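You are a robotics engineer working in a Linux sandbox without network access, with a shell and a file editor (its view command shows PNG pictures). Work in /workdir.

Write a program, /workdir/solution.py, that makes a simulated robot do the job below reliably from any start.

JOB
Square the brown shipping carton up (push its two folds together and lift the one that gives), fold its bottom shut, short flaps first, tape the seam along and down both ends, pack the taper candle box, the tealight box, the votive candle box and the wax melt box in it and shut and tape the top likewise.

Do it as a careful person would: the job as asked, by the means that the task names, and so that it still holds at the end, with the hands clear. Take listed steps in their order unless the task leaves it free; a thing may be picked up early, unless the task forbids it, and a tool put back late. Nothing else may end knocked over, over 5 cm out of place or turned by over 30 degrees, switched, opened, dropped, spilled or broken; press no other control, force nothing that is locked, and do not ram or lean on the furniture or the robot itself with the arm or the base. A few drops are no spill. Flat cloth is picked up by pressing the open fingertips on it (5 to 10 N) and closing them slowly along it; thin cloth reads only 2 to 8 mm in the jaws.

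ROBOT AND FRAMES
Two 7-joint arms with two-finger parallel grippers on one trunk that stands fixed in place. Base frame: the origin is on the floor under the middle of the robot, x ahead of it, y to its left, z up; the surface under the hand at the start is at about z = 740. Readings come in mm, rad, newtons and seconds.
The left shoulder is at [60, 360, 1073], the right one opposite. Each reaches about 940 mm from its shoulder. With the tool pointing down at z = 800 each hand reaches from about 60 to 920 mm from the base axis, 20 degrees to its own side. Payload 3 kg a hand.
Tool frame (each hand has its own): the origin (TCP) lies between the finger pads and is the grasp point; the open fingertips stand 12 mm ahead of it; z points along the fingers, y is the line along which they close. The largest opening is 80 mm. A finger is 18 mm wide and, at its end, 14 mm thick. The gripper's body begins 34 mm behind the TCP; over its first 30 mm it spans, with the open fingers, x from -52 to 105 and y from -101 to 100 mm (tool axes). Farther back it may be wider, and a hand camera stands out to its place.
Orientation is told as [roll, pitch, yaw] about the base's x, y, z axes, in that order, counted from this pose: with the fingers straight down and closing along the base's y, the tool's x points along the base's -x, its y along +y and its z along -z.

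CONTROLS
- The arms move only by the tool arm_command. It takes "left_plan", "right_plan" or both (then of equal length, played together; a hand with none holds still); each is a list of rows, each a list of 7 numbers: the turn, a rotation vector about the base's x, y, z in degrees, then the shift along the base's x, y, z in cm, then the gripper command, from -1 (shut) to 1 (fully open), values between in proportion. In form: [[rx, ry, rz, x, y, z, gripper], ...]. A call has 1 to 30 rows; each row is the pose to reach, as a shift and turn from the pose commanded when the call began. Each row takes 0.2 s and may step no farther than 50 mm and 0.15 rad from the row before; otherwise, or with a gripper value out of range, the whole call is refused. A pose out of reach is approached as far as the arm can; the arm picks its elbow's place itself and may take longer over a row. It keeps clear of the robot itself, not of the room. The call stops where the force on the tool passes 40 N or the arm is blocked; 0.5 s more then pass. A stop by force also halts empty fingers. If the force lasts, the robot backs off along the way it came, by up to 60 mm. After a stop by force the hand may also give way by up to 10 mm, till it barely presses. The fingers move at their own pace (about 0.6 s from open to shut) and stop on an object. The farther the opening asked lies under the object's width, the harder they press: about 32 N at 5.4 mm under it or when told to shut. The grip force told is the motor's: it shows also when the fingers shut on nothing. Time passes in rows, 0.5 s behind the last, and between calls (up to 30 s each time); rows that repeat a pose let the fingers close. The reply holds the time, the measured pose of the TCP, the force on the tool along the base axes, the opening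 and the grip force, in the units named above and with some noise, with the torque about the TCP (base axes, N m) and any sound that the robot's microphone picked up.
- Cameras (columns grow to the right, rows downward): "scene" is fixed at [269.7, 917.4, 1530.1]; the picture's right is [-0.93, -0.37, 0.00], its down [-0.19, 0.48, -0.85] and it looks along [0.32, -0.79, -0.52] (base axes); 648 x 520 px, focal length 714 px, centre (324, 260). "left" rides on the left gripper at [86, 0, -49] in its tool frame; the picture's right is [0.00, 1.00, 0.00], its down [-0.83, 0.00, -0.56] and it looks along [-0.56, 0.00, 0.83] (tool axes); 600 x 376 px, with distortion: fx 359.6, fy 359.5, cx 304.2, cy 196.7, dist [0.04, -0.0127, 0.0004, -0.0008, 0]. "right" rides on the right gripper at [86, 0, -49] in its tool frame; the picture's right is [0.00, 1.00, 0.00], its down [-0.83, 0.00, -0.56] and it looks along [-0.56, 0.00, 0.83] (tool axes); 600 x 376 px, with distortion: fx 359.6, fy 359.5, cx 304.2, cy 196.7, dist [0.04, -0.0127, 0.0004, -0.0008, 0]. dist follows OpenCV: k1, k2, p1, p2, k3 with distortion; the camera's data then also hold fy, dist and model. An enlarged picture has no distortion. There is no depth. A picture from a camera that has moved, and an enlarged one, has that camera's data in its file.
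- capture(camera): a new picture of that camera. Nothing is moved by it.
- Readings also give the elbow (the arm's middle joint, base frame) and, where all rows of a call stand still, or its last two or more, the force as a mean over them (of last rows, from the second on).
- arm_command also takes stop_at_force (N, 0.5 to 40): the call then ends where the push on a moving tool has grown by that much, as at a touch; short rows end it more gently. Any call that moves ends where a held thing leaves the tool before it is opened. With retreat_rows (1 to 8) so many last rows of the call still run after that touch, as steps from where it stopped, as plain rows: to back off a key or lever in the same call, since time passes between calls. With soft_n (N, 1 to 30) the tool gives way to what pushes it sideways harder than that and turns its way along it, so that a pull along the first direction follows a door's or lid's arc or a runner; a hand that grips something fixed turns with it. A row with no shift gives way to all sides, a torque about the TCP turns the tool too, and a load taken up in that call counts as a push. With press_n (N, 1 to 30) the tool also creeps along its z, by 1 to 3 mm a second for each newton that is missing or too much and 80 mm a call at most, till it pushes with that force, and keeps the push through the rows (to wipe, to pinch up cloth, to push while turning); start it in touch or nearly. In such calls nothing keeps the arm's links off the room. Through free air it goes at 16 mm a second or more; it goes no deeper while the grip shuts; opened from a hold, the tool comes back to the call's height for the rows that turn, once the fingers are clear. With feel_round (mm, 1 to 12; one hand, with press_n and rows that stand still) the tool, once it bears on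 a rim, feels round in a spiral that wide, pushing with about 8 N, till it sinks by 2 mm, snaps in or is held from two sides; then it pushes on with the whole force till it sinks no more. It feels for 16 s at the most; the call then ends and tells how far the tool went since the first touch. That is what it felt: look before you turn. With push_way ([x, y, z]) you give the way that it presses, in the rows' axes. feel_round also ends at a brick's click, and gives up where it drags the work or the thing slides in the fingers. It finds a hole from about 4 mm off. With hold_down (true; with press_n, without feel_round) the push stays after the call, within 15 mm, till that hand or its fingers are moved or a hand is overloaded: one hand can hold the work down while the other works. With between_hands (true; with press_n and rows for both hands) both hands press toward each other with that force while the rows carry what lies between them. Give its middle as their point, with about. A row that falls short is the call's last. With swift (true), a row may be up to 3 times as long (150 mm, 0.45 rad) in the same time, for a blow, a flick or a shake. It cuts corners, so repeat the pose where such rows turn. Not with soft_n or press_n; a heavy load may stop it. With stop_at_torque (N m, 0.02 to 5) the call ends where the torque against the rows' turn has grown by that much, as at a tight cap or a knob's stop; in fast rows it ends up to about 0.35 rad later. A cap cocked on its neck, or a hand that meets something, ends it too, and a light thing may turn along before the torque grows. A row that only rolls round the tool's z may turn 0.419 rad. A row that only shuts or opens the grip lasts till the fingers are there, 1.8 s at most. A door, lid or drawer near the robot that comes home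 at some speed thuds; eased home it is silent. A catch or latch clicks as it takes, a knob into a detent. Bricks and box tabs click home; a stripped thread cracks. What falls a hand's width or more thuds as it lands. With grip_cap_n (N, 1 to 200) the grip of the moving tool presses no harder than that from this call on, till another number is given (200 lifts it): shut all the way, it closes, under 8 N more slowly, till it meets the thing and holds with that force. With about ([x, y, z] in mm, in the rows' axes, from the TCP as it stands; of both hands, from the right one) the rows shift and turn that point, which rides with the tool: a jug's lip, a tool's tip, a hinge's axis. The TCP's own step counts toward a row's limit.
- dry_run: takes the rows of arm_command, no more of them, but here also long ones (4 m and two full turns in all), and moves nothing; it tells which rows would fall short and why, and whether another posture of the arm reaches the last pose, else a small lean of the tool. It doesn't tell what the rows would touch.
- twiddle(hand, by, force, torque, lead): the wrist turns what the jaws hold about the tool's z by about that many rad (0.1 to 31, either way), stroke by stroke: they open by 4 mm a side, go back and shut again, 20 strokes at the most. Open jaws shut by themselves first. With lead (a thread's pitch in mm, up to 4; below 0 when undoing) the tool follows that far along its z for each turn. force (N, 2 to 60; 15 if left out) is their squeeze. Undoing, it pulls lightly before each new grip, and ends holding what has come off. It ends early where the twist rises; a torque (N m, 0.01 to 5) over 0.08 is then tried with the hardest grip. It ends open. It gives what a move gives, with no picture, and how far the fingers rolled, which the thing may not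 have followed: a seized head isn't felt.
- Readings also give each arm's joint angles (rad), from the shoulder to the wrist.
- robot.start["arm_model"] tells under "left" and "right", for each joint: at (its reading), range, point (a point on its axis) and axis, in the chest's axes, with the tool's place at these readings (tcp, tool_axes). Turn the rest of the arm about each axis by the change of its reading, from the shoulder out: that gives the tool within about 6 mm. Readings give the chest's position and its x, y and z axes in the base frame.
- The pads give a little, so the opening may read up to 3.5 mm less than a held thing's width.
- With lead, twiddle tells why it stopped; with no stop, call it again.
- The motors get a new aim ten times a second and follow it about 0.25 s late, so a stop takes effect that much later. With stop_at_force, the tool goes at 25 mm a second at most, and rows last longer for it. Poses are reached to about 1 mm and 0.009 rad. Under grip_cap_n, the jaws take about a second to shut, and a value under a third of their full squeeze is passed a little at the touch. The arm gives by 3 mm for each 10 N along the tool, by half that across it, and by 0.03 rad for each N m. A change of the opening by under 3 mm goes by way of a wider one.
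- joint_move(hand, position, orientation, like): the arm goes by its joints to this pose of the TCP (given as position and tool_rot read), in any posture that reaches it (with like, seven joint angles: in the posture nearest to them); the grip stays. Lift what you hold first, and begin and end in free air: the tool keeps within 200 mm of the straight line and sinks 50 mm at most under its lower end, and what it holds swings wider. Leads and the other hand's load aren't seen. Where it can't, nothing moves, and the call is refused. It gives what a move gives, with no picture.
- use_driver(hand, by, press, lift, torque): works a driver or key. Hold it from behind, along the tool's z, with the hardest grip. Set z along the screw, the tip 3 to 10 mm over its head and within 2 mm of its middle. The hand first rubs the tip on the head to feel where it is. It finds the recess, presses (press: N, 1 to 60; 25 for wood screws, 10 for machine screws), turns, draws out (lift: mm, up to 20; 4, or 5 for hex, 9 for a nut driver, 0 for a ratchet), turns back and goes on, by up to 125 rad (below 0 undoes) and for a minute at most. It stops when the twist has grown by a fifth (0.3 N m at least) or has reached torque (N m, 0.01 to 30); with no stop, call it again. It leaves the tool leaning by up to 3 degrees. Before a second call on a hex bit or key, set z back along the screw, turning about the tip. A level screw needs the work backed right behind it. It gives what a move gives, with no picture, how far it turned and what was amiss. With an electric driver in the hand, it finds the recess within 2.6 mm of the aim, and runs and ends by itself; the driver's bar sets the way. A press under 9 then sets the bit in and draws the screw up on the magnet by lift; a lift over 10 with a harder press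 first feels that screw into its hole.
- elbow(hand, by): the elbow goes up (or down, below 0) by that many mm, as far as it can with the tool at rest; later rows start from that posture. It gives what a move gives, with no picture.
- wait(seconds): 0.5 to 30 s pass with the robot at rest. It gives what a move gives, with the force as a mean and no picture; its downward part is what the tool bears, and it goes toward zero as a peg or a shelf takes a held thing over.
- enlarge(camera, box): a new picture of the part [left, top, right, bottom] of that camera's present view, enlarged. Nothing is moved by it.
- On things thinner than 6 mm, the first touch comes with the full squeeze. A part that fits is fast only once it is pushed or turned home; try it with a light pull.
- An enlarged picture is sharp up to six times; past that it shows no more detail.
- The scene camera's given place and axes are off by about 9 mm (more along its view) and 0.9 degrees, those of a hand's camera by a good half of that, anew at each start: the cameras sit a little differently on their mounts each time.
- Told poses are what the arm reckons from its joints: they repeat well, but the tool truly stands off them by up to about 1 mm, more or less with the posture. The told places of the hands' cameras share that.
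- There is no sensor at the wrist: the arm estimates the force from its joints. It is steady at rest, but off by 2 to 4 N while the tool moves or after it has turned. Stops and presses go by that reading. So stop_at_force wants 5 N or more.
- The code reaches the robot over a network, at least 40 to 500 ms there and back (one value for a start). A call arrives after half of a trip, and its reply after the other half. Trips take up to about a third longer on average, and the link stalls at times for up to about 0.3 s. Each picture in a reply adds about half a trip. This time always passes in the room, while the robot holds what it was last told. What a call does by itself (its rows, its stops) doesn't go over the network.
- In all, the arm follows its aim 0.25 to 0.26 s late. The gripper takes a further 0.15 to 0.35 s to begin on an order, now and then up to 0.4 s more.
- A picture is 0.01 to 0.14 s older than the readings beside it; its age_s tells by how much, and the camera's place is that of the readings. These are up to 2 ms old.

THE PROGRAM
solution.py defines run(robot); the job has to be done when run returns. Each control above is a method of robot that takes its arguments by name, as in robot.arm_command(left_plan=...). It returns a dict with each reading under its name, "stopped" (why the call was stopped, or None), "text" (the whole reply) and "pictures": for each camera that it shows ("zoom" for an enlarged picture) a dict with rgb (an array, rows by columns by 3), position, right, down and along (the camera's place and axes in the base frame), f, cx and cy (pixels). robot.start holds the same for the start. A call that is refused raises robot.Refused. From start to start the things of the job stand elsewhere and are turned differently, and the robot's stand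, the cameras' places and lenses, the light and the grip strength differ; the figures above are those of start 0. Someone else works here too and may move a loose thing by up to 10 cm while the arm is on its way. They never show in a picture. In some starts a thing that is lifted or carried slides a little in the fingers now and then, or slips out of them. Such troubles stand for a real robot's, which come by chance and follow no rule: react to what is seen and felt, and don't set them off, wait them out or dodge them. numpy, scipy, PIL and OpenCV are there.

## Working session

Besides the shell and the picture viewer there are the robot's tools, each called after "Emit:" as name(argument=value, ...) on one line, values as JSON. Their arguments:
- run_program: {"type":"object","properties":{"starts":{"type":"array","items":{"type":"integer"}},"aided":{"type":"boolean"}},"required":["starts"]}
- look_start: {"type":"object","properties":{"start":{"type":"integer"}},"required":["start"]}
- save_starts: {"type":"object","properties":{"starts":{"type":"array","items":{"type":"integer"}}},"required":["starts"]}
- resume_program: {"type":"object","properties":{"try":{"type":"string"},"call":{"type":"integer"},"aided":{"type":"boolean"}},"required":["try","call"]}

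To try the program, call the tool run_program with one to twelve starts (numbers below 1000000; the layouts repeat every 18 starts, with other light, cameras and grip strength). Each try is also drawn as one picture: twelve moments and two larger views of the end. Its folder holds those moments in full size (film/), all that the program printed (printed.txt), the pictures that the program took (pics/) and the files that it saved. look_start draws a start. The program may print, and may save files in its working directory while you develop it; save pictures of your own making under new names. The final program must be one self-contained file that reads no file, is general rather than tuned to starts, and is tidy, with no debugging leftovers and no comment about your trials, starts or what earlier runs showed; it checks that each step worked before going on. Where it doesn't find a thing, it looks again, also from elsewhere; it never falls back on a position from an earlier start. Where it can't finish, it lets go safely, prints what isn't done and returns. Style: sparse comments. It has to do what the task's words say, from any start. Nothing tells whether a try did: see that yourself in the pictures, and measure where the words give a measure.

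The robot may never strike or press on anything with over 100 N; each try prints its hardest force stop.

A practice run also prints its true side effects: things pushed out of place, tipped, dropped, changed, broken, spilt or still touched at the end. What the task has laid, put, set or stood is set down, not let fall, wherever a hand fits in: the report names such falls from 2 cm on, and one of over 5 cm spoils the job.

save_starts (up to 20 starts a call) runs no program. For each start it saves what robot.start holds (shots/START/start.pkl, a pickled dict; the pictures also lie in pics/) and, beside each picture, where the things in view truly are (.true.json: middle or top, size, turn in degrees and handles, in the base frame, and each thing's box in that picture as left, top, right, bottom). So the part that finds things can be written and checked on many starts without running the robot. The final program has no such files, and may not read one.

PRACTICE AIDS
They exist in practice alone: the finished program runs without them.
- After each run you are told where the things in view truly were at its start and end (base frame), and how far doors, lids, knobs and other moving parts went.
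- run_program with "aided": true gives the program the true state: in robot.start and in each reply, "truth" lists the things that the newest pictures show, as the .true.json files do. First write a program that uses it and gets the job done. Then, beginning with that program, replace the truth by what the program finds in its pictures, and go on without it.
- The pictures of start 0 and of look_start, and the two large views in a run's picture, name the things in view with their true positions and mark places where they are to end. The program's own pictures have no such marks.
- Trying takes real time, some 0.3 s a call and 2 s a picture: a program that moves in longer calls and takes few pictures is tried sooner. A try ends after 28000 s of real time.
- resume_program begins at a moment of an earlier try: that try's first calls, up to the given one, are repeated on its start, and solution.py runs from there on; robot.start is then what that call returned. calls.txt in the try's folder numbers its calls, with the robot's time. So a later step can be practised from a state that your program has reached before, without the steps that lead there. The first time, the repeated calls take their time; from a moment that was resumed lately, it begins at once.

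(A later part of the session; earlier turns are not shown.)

Emit:
run_program(starts=[163,181,145,127,170,188,152,134,116,26], aided=true)

```text
start 163: the program ran to its end; ended at 111 s after 56 calls; force stops 0; side effects: order carton back is still touched; order carton left is still touched; picture: runs/081_start163/film.png
truly, at the start (base frame, mm): taper candle box middle [392.0, -411.0, 753.0], turned -147.0 degrees; brown shipping carton inside top [352.0, 12.0, 828.0], turned -81.0 degrees; tealight box middle [688.0, -181.0, 757.0], turned -116.0 degrees; votive candle box middle [737.0, -352.0, 761.0], turned 109.0 degrees; wax melt box middle [526.0, -518.0, 754.0], turned 88.0 degrees; red tape gun middle [684.0, 223.0, 769.0], turned -84.0 degrees; brown shipping carton left top flap middle [480.0, 67.0, 749.0], turned to 0.0 degrees (shut 90.0, open 0.0); brown shipping carton front top flap middle [489.0, 33.0, 742.0], turned to 0.0 degrees (shut 90.0, open 0.0); brown shipping carton left wall middle [391.0, 54.0, 749.0], turned to 2.0 degrees (shut 90.0, open 0.0); brown shipping carton back top flap middle [515.0, -135.0, 752.0], turned to 0.0 degrees (shut 90.0, open 0.0); carton leaflet middle [939.0, -57.0, 873.0], turned -94.0 degrees; brown shipping carton right top flap middle [516.0, -170.0, 745.0], turned to -0.0 degrees (shut 90.0, open 0.0); brown shipping carton right wall middle [427.0, -184.0, 745.0], turned to 2.0 degrees (shut 90.0, open 0.0); brown shipping carton back wall middle [422.0, -149.0, 752.0], turned to 178.0 degrees (shut 90.0, open 0.0); brown shipping carton left bottom flap middle [302.0, 40.0, 749.0], turned to 0.0 degrees (shut 90.0, open 0.0); brown shipping carton front bottom flap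 middle [304.0, 5.0, 742.0], turned to 0.0 degrees (shut 90.0, open 0.0)
truly, at the end (base frame, mm): brown shipping carton middle [396.0, 28.0, 742.0], turned -81.0 degrees; taper candle box middle [392.0, -411.0, 753.0], turned -147.0 degrees; tealight box middle [688.0, -181.0, 757.0], turned -116.0 degrees; votive candle box middle [737.0, -352.0, 761.0], turned 109.0 degrees; wax melt box middle [526.0, -518.0, 754.0], turned 88.0 degrees; brown shipping carton left wall middle [378.0, 144.0, 829.0], turned to 86.7 degrees (shut 90.0, open 0.0); brown shipping carton back wall middle [397.0, 19.0, 915.0], turned to 93.3 degrees (shut 90.0, open 0.0); brown shipping carton right wall middle [415.0, -97.0, 828.0], turned to 86.7 degrees (shut 90.0, open 0.0); brown shipping carton left top flap middle [467.0, 158.0, 829.0], turned to 0.0 degrees (shut 90.0, open 0.0); brown shipping carton left bottom flap middle [289.0, 130.0, 829.0], turned to 0.0 degrees (shut 90.0, open 0.0); brown shipping carton back bottom flap middle [304.0, 5.0, 915.0], turned to 0.0 degrees (shut 90.0, open 0.0); brown shipping carton back top flap middle [490.0, 33.0, 915.0], turned to 0.0 degrees (shut 90.0, open 0.0); brown shipping carton right bottom flap middle [326.0, -110.0, 828.0], turned to -0.0 degrees (shut 90.0, open 0.0); brown shipping carton right top flap middle [504.0, -83.0, 828.0], turned to -0.0 degrees (shut 90.0, open 0.0); brown shipping carton front top flap middle [488.0, 42.0, 742.0], turned to 0.1 degrees (shut 90.0, open 0.0); brown shipping carton front bottom flap middle [303.0, 14.0, 742.0], turned to 0.1 degrees (shut 90.0, open 0.0)
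truly, parts that move: brown shipping carton left top flap turns from 90 (shut) to 0 (open) degrees: 0 at the start, 0 to 0 on the way, 0 at the end; brown shipping carton front top flap turns from 90 (shut) to 0 (open) degrees: 0 at the start, 0 to 0.1 on the way, 0.1 at the end; brown shipping carton left wall turns from 90 (shut) to 0 (open) degrees: 2 at the start, 2 to 86.7 on the way, 86.7 at the end; brown shipping carton back top flap turns from 90 (shut) to 0 (open) degrees: 0 at the start, 0 to 0 on the way, 0 at the end; brown shipping carton right top flap turns from 90 (shut) to 0 (open) degrees: -0 at the start, -0 to -0 on the way, -0 at the end; brown shipping carton right wall turns from 90 (shut) to 0 (open) degrees: 2 at the start, 2 to 86.7 on the way, 86.7 at the end; brown shipping carton back wall turns from 90 (shut) to 0 (open) degrees: 178 at the start, 93.3 to 178 on the way, 93.3 at the end; brown shipping carton left bottom flap turns from 90 (shut) to 0 (open) degrees: 0 at the start, 0 to 0 on the way, 0 at the end
halted at call 56

start 181: the program ran to its end; ended at 117 s after 52 calls; force stops 1, the hardest at 40 N; side effects: order carton right is still touched; order carton back is still touched; order carton left is still touched; picture: runs/081_start181/film.png
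truly, at the start (base frame, mm): brown shipping carton middle [396.0, 19.0, 742.0], turned -81.0 degrees; taper candle box middle [392.0, -411.0, 753.0], turned -147.0 degrees; brown shipping carton inside top [352.0, 12.0, 828.0], turned -81.0 degrees; tealight box middle [688.0, -181.0, 757.0], turned -116.0 degrees; votive candle box middle [737.0, -352.0, 761.0], turned 109.0 degrees; wax melt box middle [526.0, -518.0, 754.0], turned 88.0 degrees; brown shipping carton left top flap middle [480.0, 67.0, 749.0], turned to 0.0 degrees (shut 90.0, open 0.0); brown shipping carton front top flap middle [489.0, 33.0, 742.0], turned to 0.0 degrees (shut 90.0, open 0.0); brown shipping carton left wall middle [391.0, 54.0, 749.0], turned to 2.0 degrees (shut 90.0, open 0.0); brown shipping carton right wall middle [427.0, -184.0, 745.0], turned to 2.0 degrees (shut 90.0, open 0.0); brown shipping carton right bottom flap middle [338.0, -197.0, 745.0], turned to -0.0 degrees (shut 90.0, open 0.0); brown shipping carton back wall middle [422.0, -149.0, 752.0], turned to 178.0 degrees (shut 90.0, open 0.0); brown shipping carton back bottom flap middle [329.0, -163.0, 752.0], turned to 0.0 degrees (shut 90.0, open 0.0); brown shipping carton right top flap middle [516.0, -170.0, 745.0], turned to -0.0 degrees (shut 90.0, open 0.0); brown shipping carton left bottom flap middle [302.0, 40.0, 749.0], turned to 0.0 degrees (shut 90.0, open 0.0); brown shipping carton back top flap middle [515.0, -135.0, 752.0], turned to 0.0 degrees (shut 90.0, open 0.0)
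truly, at the end (base frame, mm): brown shipping carton middle [396.0, 18.0, 744.0], turned -81.0 degrees; taper candle box middle [392.0, -411.0, 753.0], turned -147.0 degrees; tealight box middle [688.0, -181.0, 757.0], turned -116.0 degrees; brown shipping carton back wall middle [418.0, -128.0, 832.0], turned to 151.0 degrees (shut 90.0, open 0.0); brown shipping carton left wall middle [389.0, 65.0, 788.0], turned to 29.0 degrees (shut 90.0, open 0.0); brown shipping carton back bottom flap middle [326.0, -142.0, 832.0], turned to 0.0 degrees (shut 90.0, open 0.0); brown shipping carton back top flap middle [511.0, -113.0, 832.0], turned to 0.0 degrees (shut 90.0, open 0.0); brown shipping carton left top flap middle [478.0, 78.0, 788.0], turned to 0.0 degrees (shut 90.0, open 0.0); brown shipping carton left bottom flap middle [300.0, 51.0, 788.0], turned to 0.0 degrees (shut 90.0, open 0.0); brown shipping carton front top flap middle [489.0, 32.0, 744.0], turned to 0.1 degrees (shut 90.0, open 0.0); brown shipping carton front bottom flap middle [303.0, 4.0, 744.0], turned to 0.1 degrees (shut 90.0, open 0.0); red tape gun middle [684.0, 223.0, 769.0], turned -84.0 degrees
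truly, parts that move: brown shipping carton left top flap turns from 90 (shut) to 0 (open) degrees: 0 at the start, 0 to 0 on the way, 0 at the end; brown shipping carton front top flap turns from 90 (shut) to 0 (open) degrees: 0 at the start, 0 to 0.1 on the way, 0.1 at the end; brown shipping carton left wall turns from 90 (shut) to 0 (open) degrees: 2 at the start, 2 to 29.1 on the way, 29 at the end; brown shipping carton right wall turns from 90 (shut) to 0 (open) degrees: 2 at the start, 2 to 2 on the way, 2 at the end; brown shipping carton right bottom flap turns from 90 (shut) to 0 (open) degrees: -0 at the start, -0 to -0 on the way, -0 at the end; brown shipping carton back wall turns from 90 (shut) to 0 (open) degrees: 178 at the start, 150.9 to 178 on the way, 151 at the end; brown shipping carton back bottom flap turns from 90 (shut) to 0 (open) degrees: 0 at the start, 0 to 0 on the way, 0 at the end; brown shipping carton right top flap turns from 90 (shut) to 0 (open) degrees: -0 at the start, -0 to -0 on the way, -0 at the end
halted at call 52

start 145: the program ran to its end; ended at 108 s after 59 calls; force stops 0; side effects: order carton back is still touched; order carton left is still touched; picture: runs/081_start145/film.png
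truly, at the start (base frame, mm): brown shipping carton middle [396.0, 19.0, 742.0], turned -81.0 degrees; taper candle box middle [392.0, -411.0, 753.0], turned -147.0 degrees; brown shipping carton inside top [352.0, 12.0, 828.0], turned -81.0 degrees; tealight box middle [688.0, -181.0, 757.0], turned -116.0 degrees; votive candle box middle [737.0, -352.0, 761.0], turned 109.0 degrees; wax melt box middle [526.0, -518.0, 754.0], turned 88.0 degrees; red tape gun middle [684.0, 223.0, 769.0], turned -84.0 degrees; brown shipping carton left top flap middle [480.0, 67.0, 749.0], turned to 0.0 degrees (shut 90.0, open 0.0); brown shipping carton front top flap middle [489.0, 33.0, 742.0], turned to 0.0 degrees (shut 90.0, open 0.0); brown shipping carton right wall middle [427.0, -184.0, 745.0], turned to 2.0 degrees (shut 90.0, open 0.0); brown shipping carton right top flap middle [516.0, -170.0, 745.0], turned to -0.0 degrees (shut 90.0, open 0.0); brown shipping carton back wall middle [422.0, -149.0, 752.0], turned to 178.0 degrees (shut 90.0, open 0.0); brown shipping carton back bottom flap middle [329.0, -163.0, 752.0], turned to 0.0 degrees (shut 90.0, open 0.0); brown shipping carton back top flap middle [515.0, -135.0, 752.0], turned to 0.0 degrees (shut 90.0, open 0.0); brown shipping carton left wall middle [391.0, 54.0, 749.0], turned to 2.0 degrees (shut 90.0, open 0.0); brown shipping carton left bottom flap middle [302.0, 40.0, 749.0], turned to 0.0 degrees (shut 90.0, open 0.0)
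truly, at the end (base frame, mm): brown shipping carton middle [396.0, 28.0, 742.0], turned -81.0 degrees; taper candle box middle [392.0, -411.0, 753.0], turned -147.0 degrees; tealight box middle [688.0, -181.0, 757.0], turned -116.0 degrees; votive candle box middle [737.0, -352.0, 761.0], turned 109.0 degrees; wax melt box middle [526.0, -518.0, 754.0], turned 88.0 degrees; brown shipping carton left wall middle [378.0, 144.0, 829.0], turned to 87.4 degrees (shut 90.0, open 0.0); brown shipping carton back wall middle [397.0, 20.0, 915.0], turned to 92.6 degrees (shut 90.0, open 0.0); brown shipping carton right wall middle [416.0, -96.0, 829.0], turned to 87.4 degrees (shut 90.0, open 0.0); brown shipping carton left top flap middle [467.0, 158.0, 829.0], turned to 0.0 degrees (shut 90.0, open 0.0); brown shipping carton left bottom flap middle [289.0, 130.0, 829.0], turned to 0.0 degrees (shut 90.0, open 0.0); brown shipping carton back bottom flap middle [305.0, 6.0, 915.0], turned to 0.0 degrees (shut 90.0, open 0.0); brown shipping carton back top flap middle [490.0, 35.0, 915.0], turned to 0.0 degrees (shut 90.0, open 0.0); brown shipping carton right bottom flap middle [327.0, -110.0, 828.0], turned to 0.0 degrees (shut 90.0, open 0.0); brown shipping carton front top flap middle [489.0, 42.0, 742.0], turned to 0.2 degrees (shut 90.0, open 0.0); brown shipping carton front bottom flap middle [303.0, 13.0, 742.0], turned to 0.1 degrees (shut 90.0, open 0.0); red tape gun middle [684.0, 223.0, 769.0], turned -84.0 degrees
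truly, parts that move: brown shipping carton left top flap turns from 90 (shut) to 0 (open) degrees: 0 at the start, 0 to 0 on the way, 0 at the end; brown shipping carton front top flap turns from 90 (shut) to 0 (open) degrees: 0 at the start, 0 to 0.2 on the way, 0.2 at the end; brown shipping carton right wall turns from 90 (shut) to 0 (open) degrees: 2 at the start, 2 to 87.4 on the way, 87.4 at the end; brown shipping carton right top flap turns from 90 (shut) to 0 (open) degrees: -0 at the start, -0 to -0 on the way, -0 at the end; brown shipping carton back wall turns from 90 (shut) to 0 (open) degrees: 178 at the start, 92.6 to 178 on the way, 92.6 at the end; brown shipping carton back bottom flap turns from 90 (shut) to 0 (open) degrees: 0 at the start, 0 to 0 on the way, 0 at the end; brown shipping carton back top flap turns from 90 (shut) to 0 (open) degrees: 0 at the start, 0 to 0 on the way, 0 at the end; brown shipping carton left wall turns from 90 (shut) to 0 (open) degrees: 2 at the start, 2 to 87.4 on the way, 87.4 at the end
halted at call 59

start 127: the program ran to its end; ended at 132 s after 56 calls; force stops 0; side effects: order carton back is still touched; order carton left is still touched; picture: runs/081_start127/film.png
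truly, at the start (base frame, mm): brown shipping carton middle [396.0, 19.0, 742.0], turned -81.0 degrees; taper candle box middle [392.0, -411.0, 753.0], turned -147.0 degrees; brown shipping carton inside top [352.0, 12.0, 828.0], turned -81.0 degrees; tealight box middle [688.0, -181.0, 757.0], turned -116.0 degrees; votive candle box middle [737.0, -352.0, 761.0], turned 109.0 degrees; wax melt box middle [526.0, -518.0, 754.0], turned 88.0 degrees; brown shipping carton left top flap middle [480.0, 67.0, 749.0], turned to 0.0 degrees (shut 90.0, open 0.0); brown shipping carton front top flap middle [489.0, 33.0, 742.0], turned to 0.0 degrees (shut 90.0, open 0.0); brown shipping carton back top flap middle [515.0, -135.0, 752.0], turned to 0.0 degrees (shut 90.0, open 0.0); red tape gun middle [684.0, 223.0, 769.0], turned -84.0 degrees; brown shipping carton right wall middle [427.0, -184.0, 745.0], turned to 2.0 degrees (shut 90.0, open 0.0); brown shipping carton right bottom flap middle [338.0, -197.0, 745.0], turned to -0.0 degrees (shut 90.0, open 0.0); brown shipping carton left wall middle [391.0, 54.0, 749.0], turned to 2.0 degrees (shut 90.0, open 0.0); brown shipping carton right top flap middle [516.0, -170.0, 745.0], turned to -0.0 degrees (shut 90.0, open 0.0); brown shipping carton back wall middle [422.0, -149.0, 752.0], turned to 178.0 degrees (shut 90.0, open 0.0); brown shipping carton back bottom flap middle [329.0, -163.0, 752.0], turned to 0.0 degrees (shut 90.0, open 0.0)
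truly, at the end (base frame, mm): brown shipping carton middle [395.0, 30.0, 742.0], turned -81.0 degrees; tealight box middle [688.0, -181.0, 757.0], turned -116.0 degrees; votive candle box middle [737.0, -352.0, 761.0], turned 109.0 degrees; brown shipping carton left wall middle [378.0, 144.0, 829.0], turned to 85.7 degrees (shut 90.0, open 0.0); brown shipping carton back wall middle [397.0, 17.0, 915.0], turned to 94.4 degrees (shut 90.0, open 0.0); brown shipping carton right wall middle [415.0, -97.0, 828.0], turned to 85.7 degrees (shut 90.0, open 0.0); brown shipping carton left bottom flap middle [289.0, 130.0, 829.0], turned to 0.0 degrees (shut 90.0, open 0.0); brown shipping carton left top flap middle [467.0, 157.0, 828.0], turned to 0.0 degrees (shut 90.0, open 0.0); brown shipping carton back bottom flap middle [305.0, 3.0, 915.0], turned to 0.0 degrees (shut 90.0, open 0.0); brown shipping carton right bottom flap middle [326.0, -110.0, 828.0], turned to 0.0 degrees (shut 90.0, open 0.0); brown shipping carton front bottom flap middle [303.0, 16.0, 742.0], turned to 0.1 degrees (shut 90.0, open 0.0); brown shipping carton front top flap middle [488.0, 44.0, 742.0], turned to 0.1 degrees (shut 90.0, open 0.0); red tape gun middle [684.0, 223.0, 769.0], turned -84.0 degrees
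truly, parts that move: brown shipping carton left top flap turns from 90 (shut) to 0 (open) degrees: 0 at the start, 0 to 0 on the way, 0 at the end; brown shipping carton front top flap turns from 90 (shut) to 0 (open) degrees: 0 at the start, 0 to 0.1 on the way, 0.1 at the end; brown shipping carton back top flap turns from 90 (shut) to 0 (open) degrees: 0 at the start, 0 to 0 on the way, 0 at the end; brown shipping carton right wall turns from 90 (shut) to 0 (open) degrees: 2 at the start, 2 to 85.7 on the way, 85.7 at the end; brown shipping carton right bottom flap turns from 90 (shut) to 0 (open) degrees: -0 at the start, -0 to -0 on the way, 0 at the end; brown shipping carton left wall turns from 90 (shut) to 0 (open) degrees: 2 at the start, 2 to 85.7 on the way, 85.7 at the end; brown shipping carton right top flap turns from 90 (shut) to 0 (open) degrees: -0 at the start, -0 to -0 on the way, -0 at the end; brown shipping carton back wall turns from 90 (shut) to 0 (open) degrees: 178 at the start, 94.3 to 178 on the way, 94.4 at the end
halted at call 56

start 170: the program ran to its end; ended at 123 s after 53 calls; force stops 0; side effects: order carton back is still touched; order carton left is still touched; picture: runs/081_start170/film.png
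truly, at the start (base frame, mm): brown shipping carton middle [486.0, 33.0, 742.0], turned -67.0 degrees; taper candle box middle [462.0, -467.0, 753.0], turned -57.0 degrees; brown shipping carton inside top [445.0, 15.0, 828.0], turned -67.0 degrees; tealight box middle [813.0, -171.0, 757.0], turned 144.0 degrees; votive candle box middle [635.0, -348.0, 761.0], turned -5.0 degrees; wax melt box middle [822.0, -454.0, 754.0], turned -132.0 degrees; brown shipping carton right bottom flap middle [483.0, -191.0, 745.0], turned to -0.0 degrees (shut 90.0, open 0.0); brown shipping carton back bottom flap middle [466.0, -160.0, 752.0], turned to 0.0 degrees (shut 90.0, open 0.0); brown shipping carton left top flap middle [555.0, 100.0, 749.0], turned to 0.0 degrees (shut 90.0, open 0.0); brown shipping carton front top flap middle [572.0, 69.0, 742.0], turned to 0.0 degrees (shut 90.0, open 0.0); brown shipping carton back wall middle [552.0, -124.0, 752.0], turned to 178.0 degrees (shut 90.0, open 0.0); brown shipping carton left wall middle [472.0, 65.0, 749.0], turned to 2.0 degrees (shut 90.0, open 0.0); red tape gun middle [770.0, 138.0, 769.0], turned -79.0 degrees; brown shipping carton back top flap middle [638.0, -87.0, 752.0], turned to 0.0 degrees (shut 90.0, open 0.0); brown shipping carton left bottom flap middle [389.0, 30.0, 749.0], turned to 0.0 degrees (shut 90.0, open 0.0); brown shipping carton front bottom flap middle [399.0, -4.0, 742.0], turned to 0.0 degrees (shut 90.0, open 0.0)
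truly, at the end (base frame, mm): brown shipping carton middle [482.0, 40.0, 742.0], turned -67.0 degrees; taper candle box middle [462.0, -467.0, 753.0], turned -57.0 degrees; tealight box middle [813.0, -171.0, 757.0], turned 144.0 degrees; votive candle box middle [635.0, -348.0, 761.0], turned -5.0 degrees; wax melt box middle [822.0, -454.0, 754.0], turned -132.0 degrees; brown shipping carton left wall middle [436.0, 148.0, 829.0], turned to 86.4 degrees (shut 90.0, open 0.0); brown shipping carton back wall middle [486.0, 31.0, 915.0], turned to 93.6 degrees (shut 90.0, open 0.0); brown shipping carton right wall middle [532.0, -77.0, 828.0], turned to 86.4 degrees (shut 90.0, open 0.0); brown shipping carton left top flap middle [519.0, 183.0, 829.0], turned to 0.0 degrees (shut 90.0, open 0.0); brown shipping carton left bottom flap middle [354.0, 112.0, 829.0], turned to 0.0 degrees (shut 90.0, open 0.0); brown shipping carton back top flap middle [573.0, 68.0, 915.0], turned to 0.0 degrees (shut 90.0, open 0.0); brown shipping carton back bottom flap middle [400.0, -6.0, 915.0], turned to 0.0 degrees (shut 90.0, open 0.0); brown shipping carton right top flap middle [615.0, -41.0, 828.0], turned to 0.0 degrees (shut 90.0, open 0.0); brown shipping carton right bottom flap middle [449.0, -112.0, 828.0], turned to -0.0 degrees (shut 90.0, open 0.0); brown shipping carton front top flap middle [568.0, 77.0, 742.0], turned to 0.1 degrees (shut 90.0, open 0.0); brown shipping carton front bottom flap middle [396.0, 4.0, 742.0], turned to 0.3 degrees (shut 90.0, open 0.0)
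truly, parts that move: brown shipping carton right bottom flap turns from 90 (shut) to 0 (open) degrees: -0 at the start, -0 to -0 on the way, -0 at the end; brown shipping carton back bottom flap turns from 90 (shut) to 0 (open) degrees: 0 at the start, 0 to 0 on the way, 0 at the end; brown shipping carton left top flap turns from 90 (shut) to 0 (open) degrees: 0 at the start, 0 to 0 on the way, 0 at the end; brown shipping carton front top flap turns from 90 (shut) to 0 (open) degrees: 0 at the start, 0 to 0.1 on the way, 0.1 at the end; brown shipping carton back wall turns from 90 (shut) to 0 (open) degrees: 178 at the start, 93.6 to 178 on the way, 93.6 at the end; brown shipping carton left wall turns from 90 (shut) to 0 (open) degrees: 2 at the start, 2 to 86.5 on the way, 86.4 at the end; brown shipping carton back top flap turns from 90 (shut) to 0 (open) degrees: 0 at the start, 0 to 0 on the way, 0 at the end; brown shipping carton left bottom flap turns from 90 (shut) to 0 (open) degrees: 0 at the start, 0 to 0 on the way, 0 at the end
halted at call 53

start 188: the program ran to its end; ended at 110 s after 55 calls; force stops 0; side effects: order carton back is still touched; order carton left is still touched; picture: runs/081_start188/film.png
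truly, at the start (base frame, mm): brown shipping carton middle [486.0, 33.0, 742.0], turned -67.0 degrees; taper candle box middle [462.0, -467.0, 753.0], turned -57.0 degrees; brown shipping carton inside top [445.0, 15.0, 828.0], turned -67.0 degrees; tealight box middle [813.0, -171.0, 757.0], turned 144.0 degrees; votive candle box middle [635.0, -348.0, 761.0], turned -5.0 degrees; wax melt box middle [822.0, -453.0, 754.0], turned -132.0 degrees; brown shipping carton left top flap middle [555.0, 100.0, 749.0], turned to 0.0 degrees (shut 90.0, open 0.0); brown shipping carton front top flap middle [572.0, 69.0, 742.0], turned to 0.0 degrees (shut 90.0, open 0.0); brown shipping carton left wall middle [472.0, 65.0, 749.0], turned to 2.0 degrees (shut 90.0, open 0.0); red tape gun middle [770.0, 138.0, 769.0], turned -79.0 degrees; brown shipping carton back bottom flap middle [466.0, -160.0, 752.0], turned to 0.0 degrees (shut 90.0, open 0.0); brown shipping carton back wall middle [552.0, -124.0, 752.0], turned to 178.0 degrees (shut 90.0, open 0.0); brown shipping carton back top flap middle [638.0, -87.0, 752.0], turned to 0.0 degrees (shut 90.0, open 0.0); brown shipping carton left bottom flap middle [389.0, 30.0, 749.0], turned to 0.0 degrees (shut 90.0, open 0.0); brown shipping carton front bottom flap middle [399.0, -4.0, 742.0], turned to 0.0 degrees (shut 90.0, open 0.0)
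truly, at the end (base frame, mm): brown shipping carton middle [484.0, 40.0, 742.0], turned -67.0 degrees; taper candle box middle [462.0, -467.0, 753.0], turned -57.0 degrees; tealight box middle [813.0, -171.0, 757.0], turned 144.0 degrees; votive candle box middle [635.0, -348.0, 761.0], turned -5.0 degrees; wax melt box middle [822.0, -453.0, 754.0], turned -132.0 degrees; brown shipping carton left wall middle [438.0, 149.0, 829.0], turned to 87.1 degrees (shut 90.0, open 0.0); brown shipping carton back wall middle [487.0, 33.0, 915.0], turned to 92.9 degrees (shut 90.0, open 0.0); brown shipping carton right wall middle [533.0, -76.0, 828.0], turned to 87.1 degrees (shut 90.0, open 0.0); brown shipping carton left bottom flap middle [355.0, 114.0, 829.0], turned to 0.0 degrees (shut 90.0, open 0.0); brown shipping carton left top flap middle [521.0, 184.0, 829.0], turned to 0.0 degrees (shut 90.0, open 0.0); brown shipping carton back bottom flap middle [401.0, -4.0, 915.0], turned to 0.0 degrees (shut 90.0, open 0.0); brown shipping carton back top flap middle [574.0, 69.0, 915.0], turned to 0.0 degrees (shut 90.0, open 0.0); brown shipping carton right bottom flap middle [450.0, -111.0, 828.0], turned to 0.0 degrees (shut 90.0, open 0.0); brown shipping carton right top flap middle [616.0, -41.0, 828.0], turned to 0.0 degrees (shut 90.0, open 0.0); brown shipping carton front bottom flap middle [397.0, 4.0, 742.0], turned to 0.7 degrees (shut 90.0, open 0.0); brown shipping carton front top flap middle [570.0, 77.0, 742.0], turned to 0.1 degrees (shut 90.0, open 0.0)
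truly, parts that move: brown shipping carton left top flap turns from 90 (shut) to 0 (open) degrees: 0 at the start, 0 to 0 on the way, 0 at the end; brown shipping carton front top flap turns from 90 (shut) to 0 (open) degrees: 0 at the start, 0 to 0.1 on the way, 0.1 at the end; brown shipping carton left wall turns from 90 (shut) to 0 (open) degrees: 2 at the start, 2 to 87.3 on the way, 87.1 at the end; brown shipping carton back bottom flap turns from 90 (shut) to 0 (open) degrees: 0 at the start, 0 to 0 on the way, 0 at the end; brown shipping carton back wall turns from 90 (shut) to 0 (open) degrees: 178 at the start, 92.7 to 178 on the way, 92.9 at the end; brown shipping carton back top flap turns from 90 (shut) to 0 (open) degrees: 0 at the start, 0 to 0 on the way, 0 at the end; brown shipping carton left bottom flap turns from 90 (shut) to 0 (open) degrees: 0 at the start, 0 to 0 on the way, 0 at the end; brown shipping carton front bottom flap turns from 90 (shut) to 0 (open) degrees: 0 at the start, 0 to 0.7 on the way, 0.7 at the end
halted at call 55

start 152: the program ran to its end; ended at 106 s after 55 calls; force stops 0; side effects: order carton back is still touched; order carton left is still touched; picture: runs/081_start152/film.png
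truly, at the start (base frame, mm): taper candle box middle [462.0, -467.0, 753.0], turned -57.0 degrees; brown shipping carton inside top [445.0, 15.0, 828.0], turned -67.0 degrees; tealight box middle [813.0, -171.0, 757.0], turned 144.0 degrees; votive candle box middle [635.0, -348.0, 761.0], turned -5.0 degrees; wax melt box middle [822.0, -453.0, 754.0], turned -132.0 degrees; brown shipping carton left wall middle [472.0, 65.0, 749.0], turned to 2.0 degrees (shut 90.0, open 0.0); brown shipping carton left top flap middle [555.0, 100.0, 749.0], turned to 0.0 degrees (shut 90.0, open 0.0); brown shipping carton front top flap middle [572.0, 69.0, 742.0], turned to 0.0 degrees (shut 90.0, open 0.0); brown shipping carton left bottom flap middle [389.0, 30.0, 749.0], turned to 0.0 degrees (shut 90.0, open 0.0); brown shipping carton front bottom flap middle [399.0, -4.0, 742.0], turned to 0.0 degrees (shut 90.0, open 0.0); brown shipping carton back wall middle [552.0, -124.0, 752.0], turned to 178.0 degrees (shut 90.0, open 0.0); brown shipping carton back top flap middle [638.0, -87.0, 752.0], turned to 0.0 degrees (shut 90.0, open 0.0); brown shipping carton back bottom flap middle [466.0, -160.0, 752.0], turned to 0.0 degrees (shut 90.0, open 0.0); brown shipping carton right wall middle [566.0, -156.0, 745.0], turned to 2.0 degrees (shut 90.0, open 0.0); brown shipping carton right top flap middle [649.0, -121.0, 745.0], turned to -0.0 degrees (shut 90.0, open 0.0); brown shipping carton right bottom flap middle [483.0, -191.0, 745.0], turned to -0.0 degrees (shut 90.0, open 0.0)
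truly, at the end (base frame, mm): brown shipping carton middle [483.0, 40.0, 742.0], turned -67.0 degrees; taper candle box middle [462.0, -467.0, 753.0], turned -57.0 degrees; tealight box middle [813.0, -171.0, 757.0], turned 144.0 degrees; votive candle box middle [635.0, -348.0, 761.0], turned -5.0 degrees; wax melt box middle [822.0, -453.0, 754.0], turned -132.0 degrees; brown shipping carton left wall middle [437.0, 148.0, 829.0], turned to 86.9 degrees (shut 90.0, open 0.0); brown shipping carton back wall middle [487.0, 32.0, 915.0], turned to 93.1 degrees (shut 90.0, open 0.0); brown shipping carton right wall middle [533.0, -76.0, 828.0], turned to 86.9 degrees (shut 90.0, open 0.0); brown shipping carton left bottom flap middle [354.0, 112.0, 829.0], turned to 0.0 degrees (shut 90.0, open 0.0); brown shipping carton left top flap middle [519.0, 184.0, 829.0], turned to 0.0 degrees (shut 90.0, open 0.0); brown shipping carton back bottom flap middle [401.0, -5.0, 915.0], turned to 0.0 degrees (shut 90.0, open 0.0); brown shipping carton back top flap middle [573.0, 69.0, 915.0], turned to 0.0 degrees (shut 90.0, open 0.0); brown shipping carton right bottom flap middle [451.0, -111.0, 828.0], turned to 0.0 degrees (shut 90.0, open 0.0); brown shipping carton right top flap middle [616.0, -40.0, 828.0], turned to 0.0 degrees (shut 90.0, open 0.0); brown shipping carton front bottom flap middle [397.0, 3.0, 742.0], turned to 0.2 degrees (shut 90.0, open 0.0); brown shipping carton front top flap middle [569.0, 77.0, 742.0], turned to 0.1 degrees (shut 90.0, open 0.0)
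truly, parts that move: brown shipping carton left wall turns from 90 (shut) to 0 (open) degrees: 2 at the start, 2 to 86.9 on the way, 86.9 at the end; brown shipping carton left top flap turns from 90 (shut) to 0 (open) degrees: 0 at the start, 0 to 0 on the way, 0 at the end; brown shipping carton front top flap turns from 90 (shut) to 0 (open) degrees: 0 at the start, 0 to 0.1 on the way, 0.1 at the end; brown shipping carton left bottom flap turns from 90 (shut) to 0 (open) degrees: 0 at the start, 0 to 0 on the way, 0 at the end; brown shipping carton front bottom flap turns from 90 (shut) to 0 (open) degrees: 0 at the start, 0 to 0.2 on the way, 0.2 at the end; brown shipping carton back wall turns from 90 (shut) to 0 (open) degrees: 178 at the start, 93.1 to 178 on the way, 93.1 at the end; brown shipping carton back top flap turns from 90 (shut) to 0 (open) degrees: 0 at the start, 0 to 0 on the way, 0 at the end; brown shipping carton back bottom flap turns from 90 (shut) to 0 (open) degrees: 0 at the start, 0 to 0 on the way, 0 at the end
halted at call 55

start 134: the program ran to its end; ended at 117 s after 53 calls; force stops 0; side effects: order carton back is still touched; order carton left is still touched; picture: runs/081_start134/film.png
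truly, at the start (base frame, mm): brown shipping carton middle [486.0, 33.0, 742.0], turned -67.0 degrees; taper candle box middle [462.0, -467.0, 753.0], turned -57.0 degrees; brown shipping carton inside top [445.0, 15.0, 828.0], turned -67.0 degrees; tealight box middle [813.0, -171.0, 757.0], turned 144.0 degrees; votive candle box middle [635.0, -348.0, 761.0], turned -5.0 degrees; wax melt box middle [822.0, -453.0, 754.0], turned -132.0 degrees; brown shipping carton left wall middle [472.0, 65.0, 749.0], turned to 2.0 degrees (shut 90.0, open 0.0); brown shipping carton left top flap middle [555.0, 100.0, 749.0], turned to 0.0 degrees (shut 90.0, open 0.0); brown shipping carton left bottom flap middle [389.0, 30.0, 749.0], turned to 0.0 degrees (shut 90.0, open 0.0); brown shipping carton front top flap middle [572.0, 69.0, 742.0], turned to 0.0 degrees (shut 90.0, open 0.0); brown shipping carton front bottom flap middle [399.0, -4.0, 742.0], turned to 0.0 degrees (shut 90.0, open 0.0); brown shipping carton back wall middle [552.0, -124.0, 752.0], turned to 178.0 degrees (shut 90.0, open 0.0); brown shipping carton right bottom flap middle [483.0, -191.0, 745.0], turned to -0.0 degrees (shut 90.0, open 0.0); brown shipping carton back top flap middle [638.0, -87.0, 752.0], turned to 0.0 degrees (shut 90.0, open 0.0); brown shipping carton back bottom flap middle [466.0, -160.0, 752.0], turned to 0.0 degrees (shut 90.0, open 0.0); brown shipping carton right wall middle [566.0, -156.0, 745.0], turned to 2.0 degrees (shut 90.0, open 0.0)
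truly, at the end (base frame, mm): brown shipping carton middle [482.0, 41.0, 742.0], turned -67.0 degrees; tealight box middle [813.0, -171.0, 757.0], turned 144.0 degrees; wax melt box middle [822.0, -453.0, 754.0], turned -132.0 degrees; brown shipping carton left wall middle [436.0, 148.0, 829.0], turned to 86.6 degrees (shut 90.0, open 0.0); brown shipping carton back wall middle [486.0, 32.0, 915.0], turned to 93.4 degrees (shut 90.0, open 0.0); brown shipping carton right wall middle [533.0, -75.0, 828.0], turned to 86.6 degrees (shut 90.0, open 0.0); brown shipping carton left top flap middle [519.0, 184.0, 829.0], turned to 0.0 degrees (shut 90.0, open 0.0); brown shipping carton left bottom flap middle [354.0, 113.0, 829.0], turned to 0.0 degrees (shut 90.0, open 0.0); brown shipping carton back top flap middle [572.0, 69.0, 915.0], turned to 0.0 degrees (shut 90.0, open 0.0); brown shipping carton back bottom flap middle [400.0, -5.0, 915.0], turned to 0.0 degrees (shut 90.0, open 0.0); brown shipping carton right bottom flap middle [450.0, -111.0, 828.0], turned to 0.0 degrees (shut 90.0, open 0.0); brown shipping carton front top flap middle [568.0, 78.0, 742.0], turned to 0.1 degrees (shut 90.0, open 0.0); brown shipping carton front bottom flap middle [396.0, 4.0, 742.0], turned to 0.4 degrees (shut 90.0, open 0.0); red tape gun middle [770.0, 138.0, 769.0], turned -79.0 degrees
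truly, parts that move: brown shipping carton left wall turns from 90 (shut) to 0 (open) degrees: 2 at the start, 2 to 86.6 on the way, 86.6 at the end; brown shipping carton left top flap turns from 90 (shut) to 0 (open) degrees: 0 at the start, 0 to 0 on the way, 0 at the end; brown shipping carton left bottom flap turns from 90 (shut) to 0 (open) degrees: 0 at the start, 0 to 0 on the way, 0 at the end; brown shipping carton front top flap turns from 90 (shut) to 0 (open) degrees: 0 at the start, 0 to 0.1 on the way, 0.1 at the end; brown shipping carton front bottom flap turns from 90 (shut) to 0 (open) degrees: 0 at the start, 0 to 0.4 on the way, 0.4 at the end; brown shipping carton back wall turns from 90 (shut) to 0 (open) degrees: 178 at the start, 93.4 to 178 on the way, 93.4 at the end; brown shipping carton right bottom flap turns from 90 (shut) to 0 (open) degrees: -0 at the start, -0 to -0 on the way, 0 at the end; brown shipping carton back top flap turns from 90 (shut) to 0 (open) degrees: 0 at the start, 0 to 0 on the way, 0 at the end
halted at call 53

start 116: the program ran to its end; ended at 116 s after 55 calls; force stops 0; side effects: order carton back is still touched; order carton left is still touched; picture: runs/081_start116/film.png
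truly, at the start (base frame, mm): brown shipping carton middle [486.0, 33.0, 742.0], turned -67.0 degrees; taper candle box middle [462.0, -467.0, 753.0], turned -57.0 degrees; brown shipping carton inside top [445.0, 15.0, 828.0], turned -67.0 degrees; tealight box middle [813.0, -171.0, 757.0], turned 144.0 degrees; votive candle box middle [635.0, -348.0, 761.0], turned -5.0 degrees; wax melt box middle [822.0, -453.0, 754.0], turned -132.0 degrees; brown shipping carton back bottom flap middle [466.0, -160.0, 752.0], turned to 0.0 degrees (shut 90.0, open 0.0); brown shipping carton back wall middle [552.0, -124.0, 752.0], turned to 178.0 degrees (shut 90.0, open 0.0); brown shipping carton left bottom flap middle [389.0, 30.0, 749.0], turned to 0.0 degrees (shut 90.0, open 0.0); brown shipping carton left wall middle [472.0, 65.0, 749.0], turned to 2.0 degrees (shut 90.0, open 0.0); brown shipping carton front bottom flap middle [399.0, -4.0, 742.0], turned to 0.0 degrees (shut 90.0, open 0.0); brown shipping carton left top flap middle [555.0, 100.0, 749.0], turned to 0.0 degrees (shut 90.0, open 0.0); brown shipping carton front top flap middle [572.0, 69.0, 742.0], turned to 0.0 degrees (shut 90.0, open 0.0); brown shipping carton back top flap middle [638.0, -87.0, 752.0], turned to 0.0 degrees (shut 90.0, open 0.0)
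truly, at the end (base frame, mm): brown shipping carton middle [482.0, 41.0, 742.0], turned -67.0 degrees; taper candle box middle [462.0, -467.0, 753.0], turned -57.0 degrees; tealight box middle [813.0, -171.0, 757.0], turned 144.0 degrees; votive candle box middle [635.0, -348.0, 761.0], turned -5.0 degrees; wax melt box middle [822.0, -453.0, 754.0], turned -132.0 degrees; brown shipping carton left wall middle [437.0, 149.0, 829.0], turned to 87.0 degrees (shut 90.0, open 0.0); brown shipping carton back wall middle [486.0, 33.0, 915.0], turned to 93.0 degrees (shut 90.0, open 0.0); brown shipping carton right wall middle [532.0, -75.0, 828.0], turned to 87.0 degrees (shut 90.0, open 0.0); brown shipping carton left top flap middle [519.0, 184.0, 829.0], turned to 0.0 degrees (shut 90.0, open 0.0); brown shipping carton left bottom flap middle [354.0, 114.0, 829.0], turned to 0.0 degrees (shut 90.0, open 0.0); brown shipping carton back top flap middle [572.0, 70.0, 915.0], turned to 0.0 degrees (shut 90.0, open 0.0); brown shipping carton back bottom flap middle [400.0, -4.0, 915.0], turned to 0.0 degrees (shut 90.0, open 0.0); brown shipping carton right bottom flap middle [449.0, -111.0, 828.0], turned to 0.0 degrees (shut 90.0, open 0.0); brown shipping carton front top flap middle [569.0, 78.0, 742.0], turned to 0.1 degrees (shut 90.0, open 0.0); brown shipping carton front bottom flap middle [396.0, 4.0, 742.0], turned to 0.2 degrees (shut 90.0, open 0.0); red tape gun middle [770.0, 138.0, 769.0], turned -79.0 degrees
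truly, parts that move: brown shipping carton back bottom flap turns from 90 (shut) to 0 (open) degrees: 0 at the start, 0 to 0 on the way, 0 at the end; brown shipping carton back wall turns from 90 (shut) to 0 (open) degrees: 178 at the start, 93 to 178 on the way, 93 at the end; brown shipping carton left bottom flap turns from 90 (shut) to 0 (open) degrees: 0 at the start, 0 to 0 on the way, 0 at the end; brown shipping carton left wall turns from 90 (shut) to 0 (open) degrees: 2 at the start, 2 to 87 on the way, 87 at the end; brown shipping carton front bottom flap turns from 90 (shut) to 0 (open) degrees: 0 at the start, 0 to 0.2 on the way, 0.2 at the end; brown shipping carton left top flap turns from 90 (shut) to 0 (open) degrees: 0 at the start, 0 to 0 on the way, 0 at the end; brown shipping carton front top flap turns from 90 (shut) to 0 (open) degrees: 0 at the start, 0 to 0.1 on the way, 0.1 at the end; brown shipping carton back top flap turns from 90 (shut) to 0 (open) degrees: 0 at the start, 0 to 0 on the way, 0 at the end
halted at call 55

start 26: the program ran to its end; ended at 105 s after 53 calls; force stops 0; side effects: order carton back is still touched; order carton left is still touched; picture: runs/081_start26/film.png
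truly, at the start (base frame, mm): brown shipping carton middle [486.0, 33.0, 742.0], turned -67.0 degrees; taper candle box middle [462.0, -467.0, 753.0], turned -57.0 degrees; brown shipping carton inside top [445.0, 15.0, 828.0], turned -67.0 degrees; tealight box middle [813.0, -171.0, 757.0], turned 144.0 degrees; votive candle box middle [635.0, -348.0, 761.0], turned -5.0 degrees; wax melt box middle [822.0, -453.0, 754.0], turned -132.0 degrees; brown shipping carton left top flap middle [555.0, 100.0, 749.0], turned to 0.0 degrees (shut 90.0, open 0.0); brown shipping carton front top flap middle [572.0, 69.0, 742.0], turned to 0.0 degrees (shut 90.0, open 0.0); brown shipping carton left wall middle [472.0, 65.0, 749.0], turned to 2.0 degrees (shut 90.0, open 0.0); red tape gun middle [770.0, 138.0, 769.0], turned -79.0 degrees; brown shipping carton left bottom flap middle [389.0, 30.0, 749.0], turned to 0.0 degrees (shut 90.0, open 0.0); brown shipping carton back top flap middle [638.0, -87.0, 752.0], turned to 0.0 degrees (shut 90.0, open 0.0); brown shipping carton front bottom flap middle [399.0, -4.0, 742.0], turned to 0.0 degrees (shut 90.0, open 0.0); brown shipping carton right bottom flap middle [483.0, -191.0, 745.0], turned to -0.0 degrees (shut 90.0, open 0.0); brown shipping carton back wall middle [552.0, -124.0, 752.0], turned to 178.0 degrees (shut 90.0, open 0.0); brown shipping carton right top flap middle [649.0, -121.0, 745.0], turned to -0.0 degrees (shut 90.0, open 0.0)
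truly, at the end (base frame, mm): brown shipping carton middle [483.0, 41.0, 742.0], turned -67.0 degrees; taper candle box middle [462.0, -467.0, 753.0], turned -57.0 degrees; tealight box middle [813.0, -171.0, 757.0], turned 144.0 degrees; wax melt box middle [822.0, -453.0, 754.0], turned -132.0 degrees; brown shipping carton left wall middle [437.0, 148.0, 829.0], turned to 86.8 degrees (shut 90.0, open 0.0); brown shipping carton back wall middle [486.0, 32.0, 915.0], turned to 93.2 degrees (shut 90.0, open 0.0); brown shipping carton right wall middle [533.0, -76.0, 828.0], turned to 86.8 degrees (shut 90.0, open 0.0); brown shipping carton left bottom flap middle [354.0, 113.0, 829.0], turned to 0.0 degrees (shut 90.0, open 0.0); brown shipping carton left top flap middle [520.0, 184.0, 829.0], turned to 0.0 degrees (shut 90.0, open 0.0); brown shipping carton back bottom flap middle [400.0, -5.0, 915.0], turned to 0.0 degrees (shut 90.0, open 0.0); brown shipping carton back top flap middle [573.0, 69.0, 915.0], turned to 0.0 degrees (shut 90.0, open 0.0); brown shipping carton right bottom flap middle [450.0, -111.0, 828.0], turned to -0.0 degrees (shut 90.0, open 0.0); brown shipping carton front bottom flap middle [397.0, 4.0, 742.0], turned to 0.1 degrees (shut 90.0, open 0.0); brown shipping carton front top flap middle [569.0, 77.0, 742.0], turned to 0.4 degrees (shut 90.0, open 0.0); red tape gun middle [770.0, 138.0, 769.0], turned -79.0 degrees
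truly, parts that move: brown shipping carton left top flap turns from 90 (shut) to 0 (open) degrees: 0 at the start, 0 to 0 on the way, 0 at the end; brown shipping carton front top flap turns from 90 (shut) to 0 (open) degrees: 0 at the start, 0 to 0.4 on the way, 0.4 at the end; brown shipping carton left wall turns from 90 (shut) to 0 (open) degrees: 2 at the start, 2 to 86.9 on the way, 86.8 at the end; brown shipping carton left bottom flap turns from 90 (shut) to 0 (open) degrees: 0 at the start, 0 to 0 on the way, 0 at the end; brown shipping carton back top flap turns from 90 (shut) to 0 (open) degrees: 0 at the start, 0 to 0 on the way, 0 at the end; brown shipping carton front bottom flap turns from 90 (shut) to 0 (open) degrees: 0 at the start, 0 to 0.1 on the way, 0.1 at the end; brown shipping carton right bottom flap turns from 90 (shut) to 0 (open) degrees: -0 at the start, -0 to -0 on the way, -0 at the end; brown shipping carton back wall turns from 90 (shut) to 0 (open) degrees: 178 at the start, 93.1 to 178 on the way, 93.2 at the end
halted at call 53
```

```bash
cd /workdir && ./mk final; for d in runs/081_*; do echo $d $(grep -E "press|FAILED" $d/dbg.txt | cut -d' ' -f2- | cut -c1-70); done
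```

```text
runs/081_start116 press 5 3.9 press 5 4.9 press 7 5.2 press 14 5.2 FAILED Halt() ['square:1104']
runs/081_start127 press 5 4.4 press 5 4.6 press 7 3.7 press 14 4.5 FAILED Halt() ['square:1104']
runs/081_start134 press 5 4.2 press 5 4.0 press 7 4.7 press 14 6.4 FAILED Halt() ['square:1104']
runs/081_start145 press 5 4.8 press 5 4.3 press 7 5.1 press 14 5.5 FAILED Halt() ['square:1104']
runs/081_start152 press 5 3.7 press 5 4.9 press 7 5.2 press 14 5.9 FAILED Halt() ['square:1104']
runs/081_start163 press 5 3.6 press 5 4.2 press 7 4.6 press 14 4.2 FAILED Halt() ['square:1104']
runs/081_start170 press 5 4.5 press 5 3.9 press 7 4.5 press 14 4.9 FAILED Halt() ['square:1104']
runs/081_start181 press 5 4.5 press 5 4.6 press 7 4.2 FAILED Failed('stopped in row 3 (left hand): the force on the tool pas
runs/081_start188 press 5 4.3 press 5 4.2 press 7 5.3 press 14 6.1 FAILED Halt() ['square:1104']
runs/081_start26 press 5 4.0 press 5 4.0 press 7 5.1 press 14 5.4 FAILED Halt() ['square:1104']
```

```bash
cd /workdir && cp dev/src078/*.py src/ && ./mk final && cmp solution.py runs/078_start170/solution.py && echo SAME; wc solution.py; python3 -m py_compile solution.py && echo OK; grep -n "#" solution.py | head -80; grep -n "open(\|truth\|pickle\|imwrite\|np.save\|np.load" solution.py
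```

```text
SAME
 1780 11492 89763 solution.py
OK
18:# The table's wood in a camera without colour cast: log(red / green), log(green / blue).
21:# Carton, mm: spans between the middles of the boards, wall heights, flap length, board thickness.
23:# Height of the upper long flaps' hinges with the carton on its shut bottom, and on its open top flaps.
28:# Tape gun lying on its side, from the middle of its roll: x toward the nose, y toward the blade, z up.
35:# Height of that middle, pitch and roll of the gun on either side and on either edge.
761:    # Boxes and gun
875:    # Carton
903:        # Shut and bottom up, the carton has much the same outline as open and upright: the tape tells which it is.
978:    # Box: place along the seam, turn of the hand from the seam, grips off the box's middle, the box it lies on.
1018:    # Where things go
1055:    # Squaring
1107:        # Card springs back, so the creases are bent well past square.
1173:    # Folding
1248:    # Taping
1404:    # A gun that has slipped out or was pushed away
1506:    # Turning over
1545:    # Packing
```

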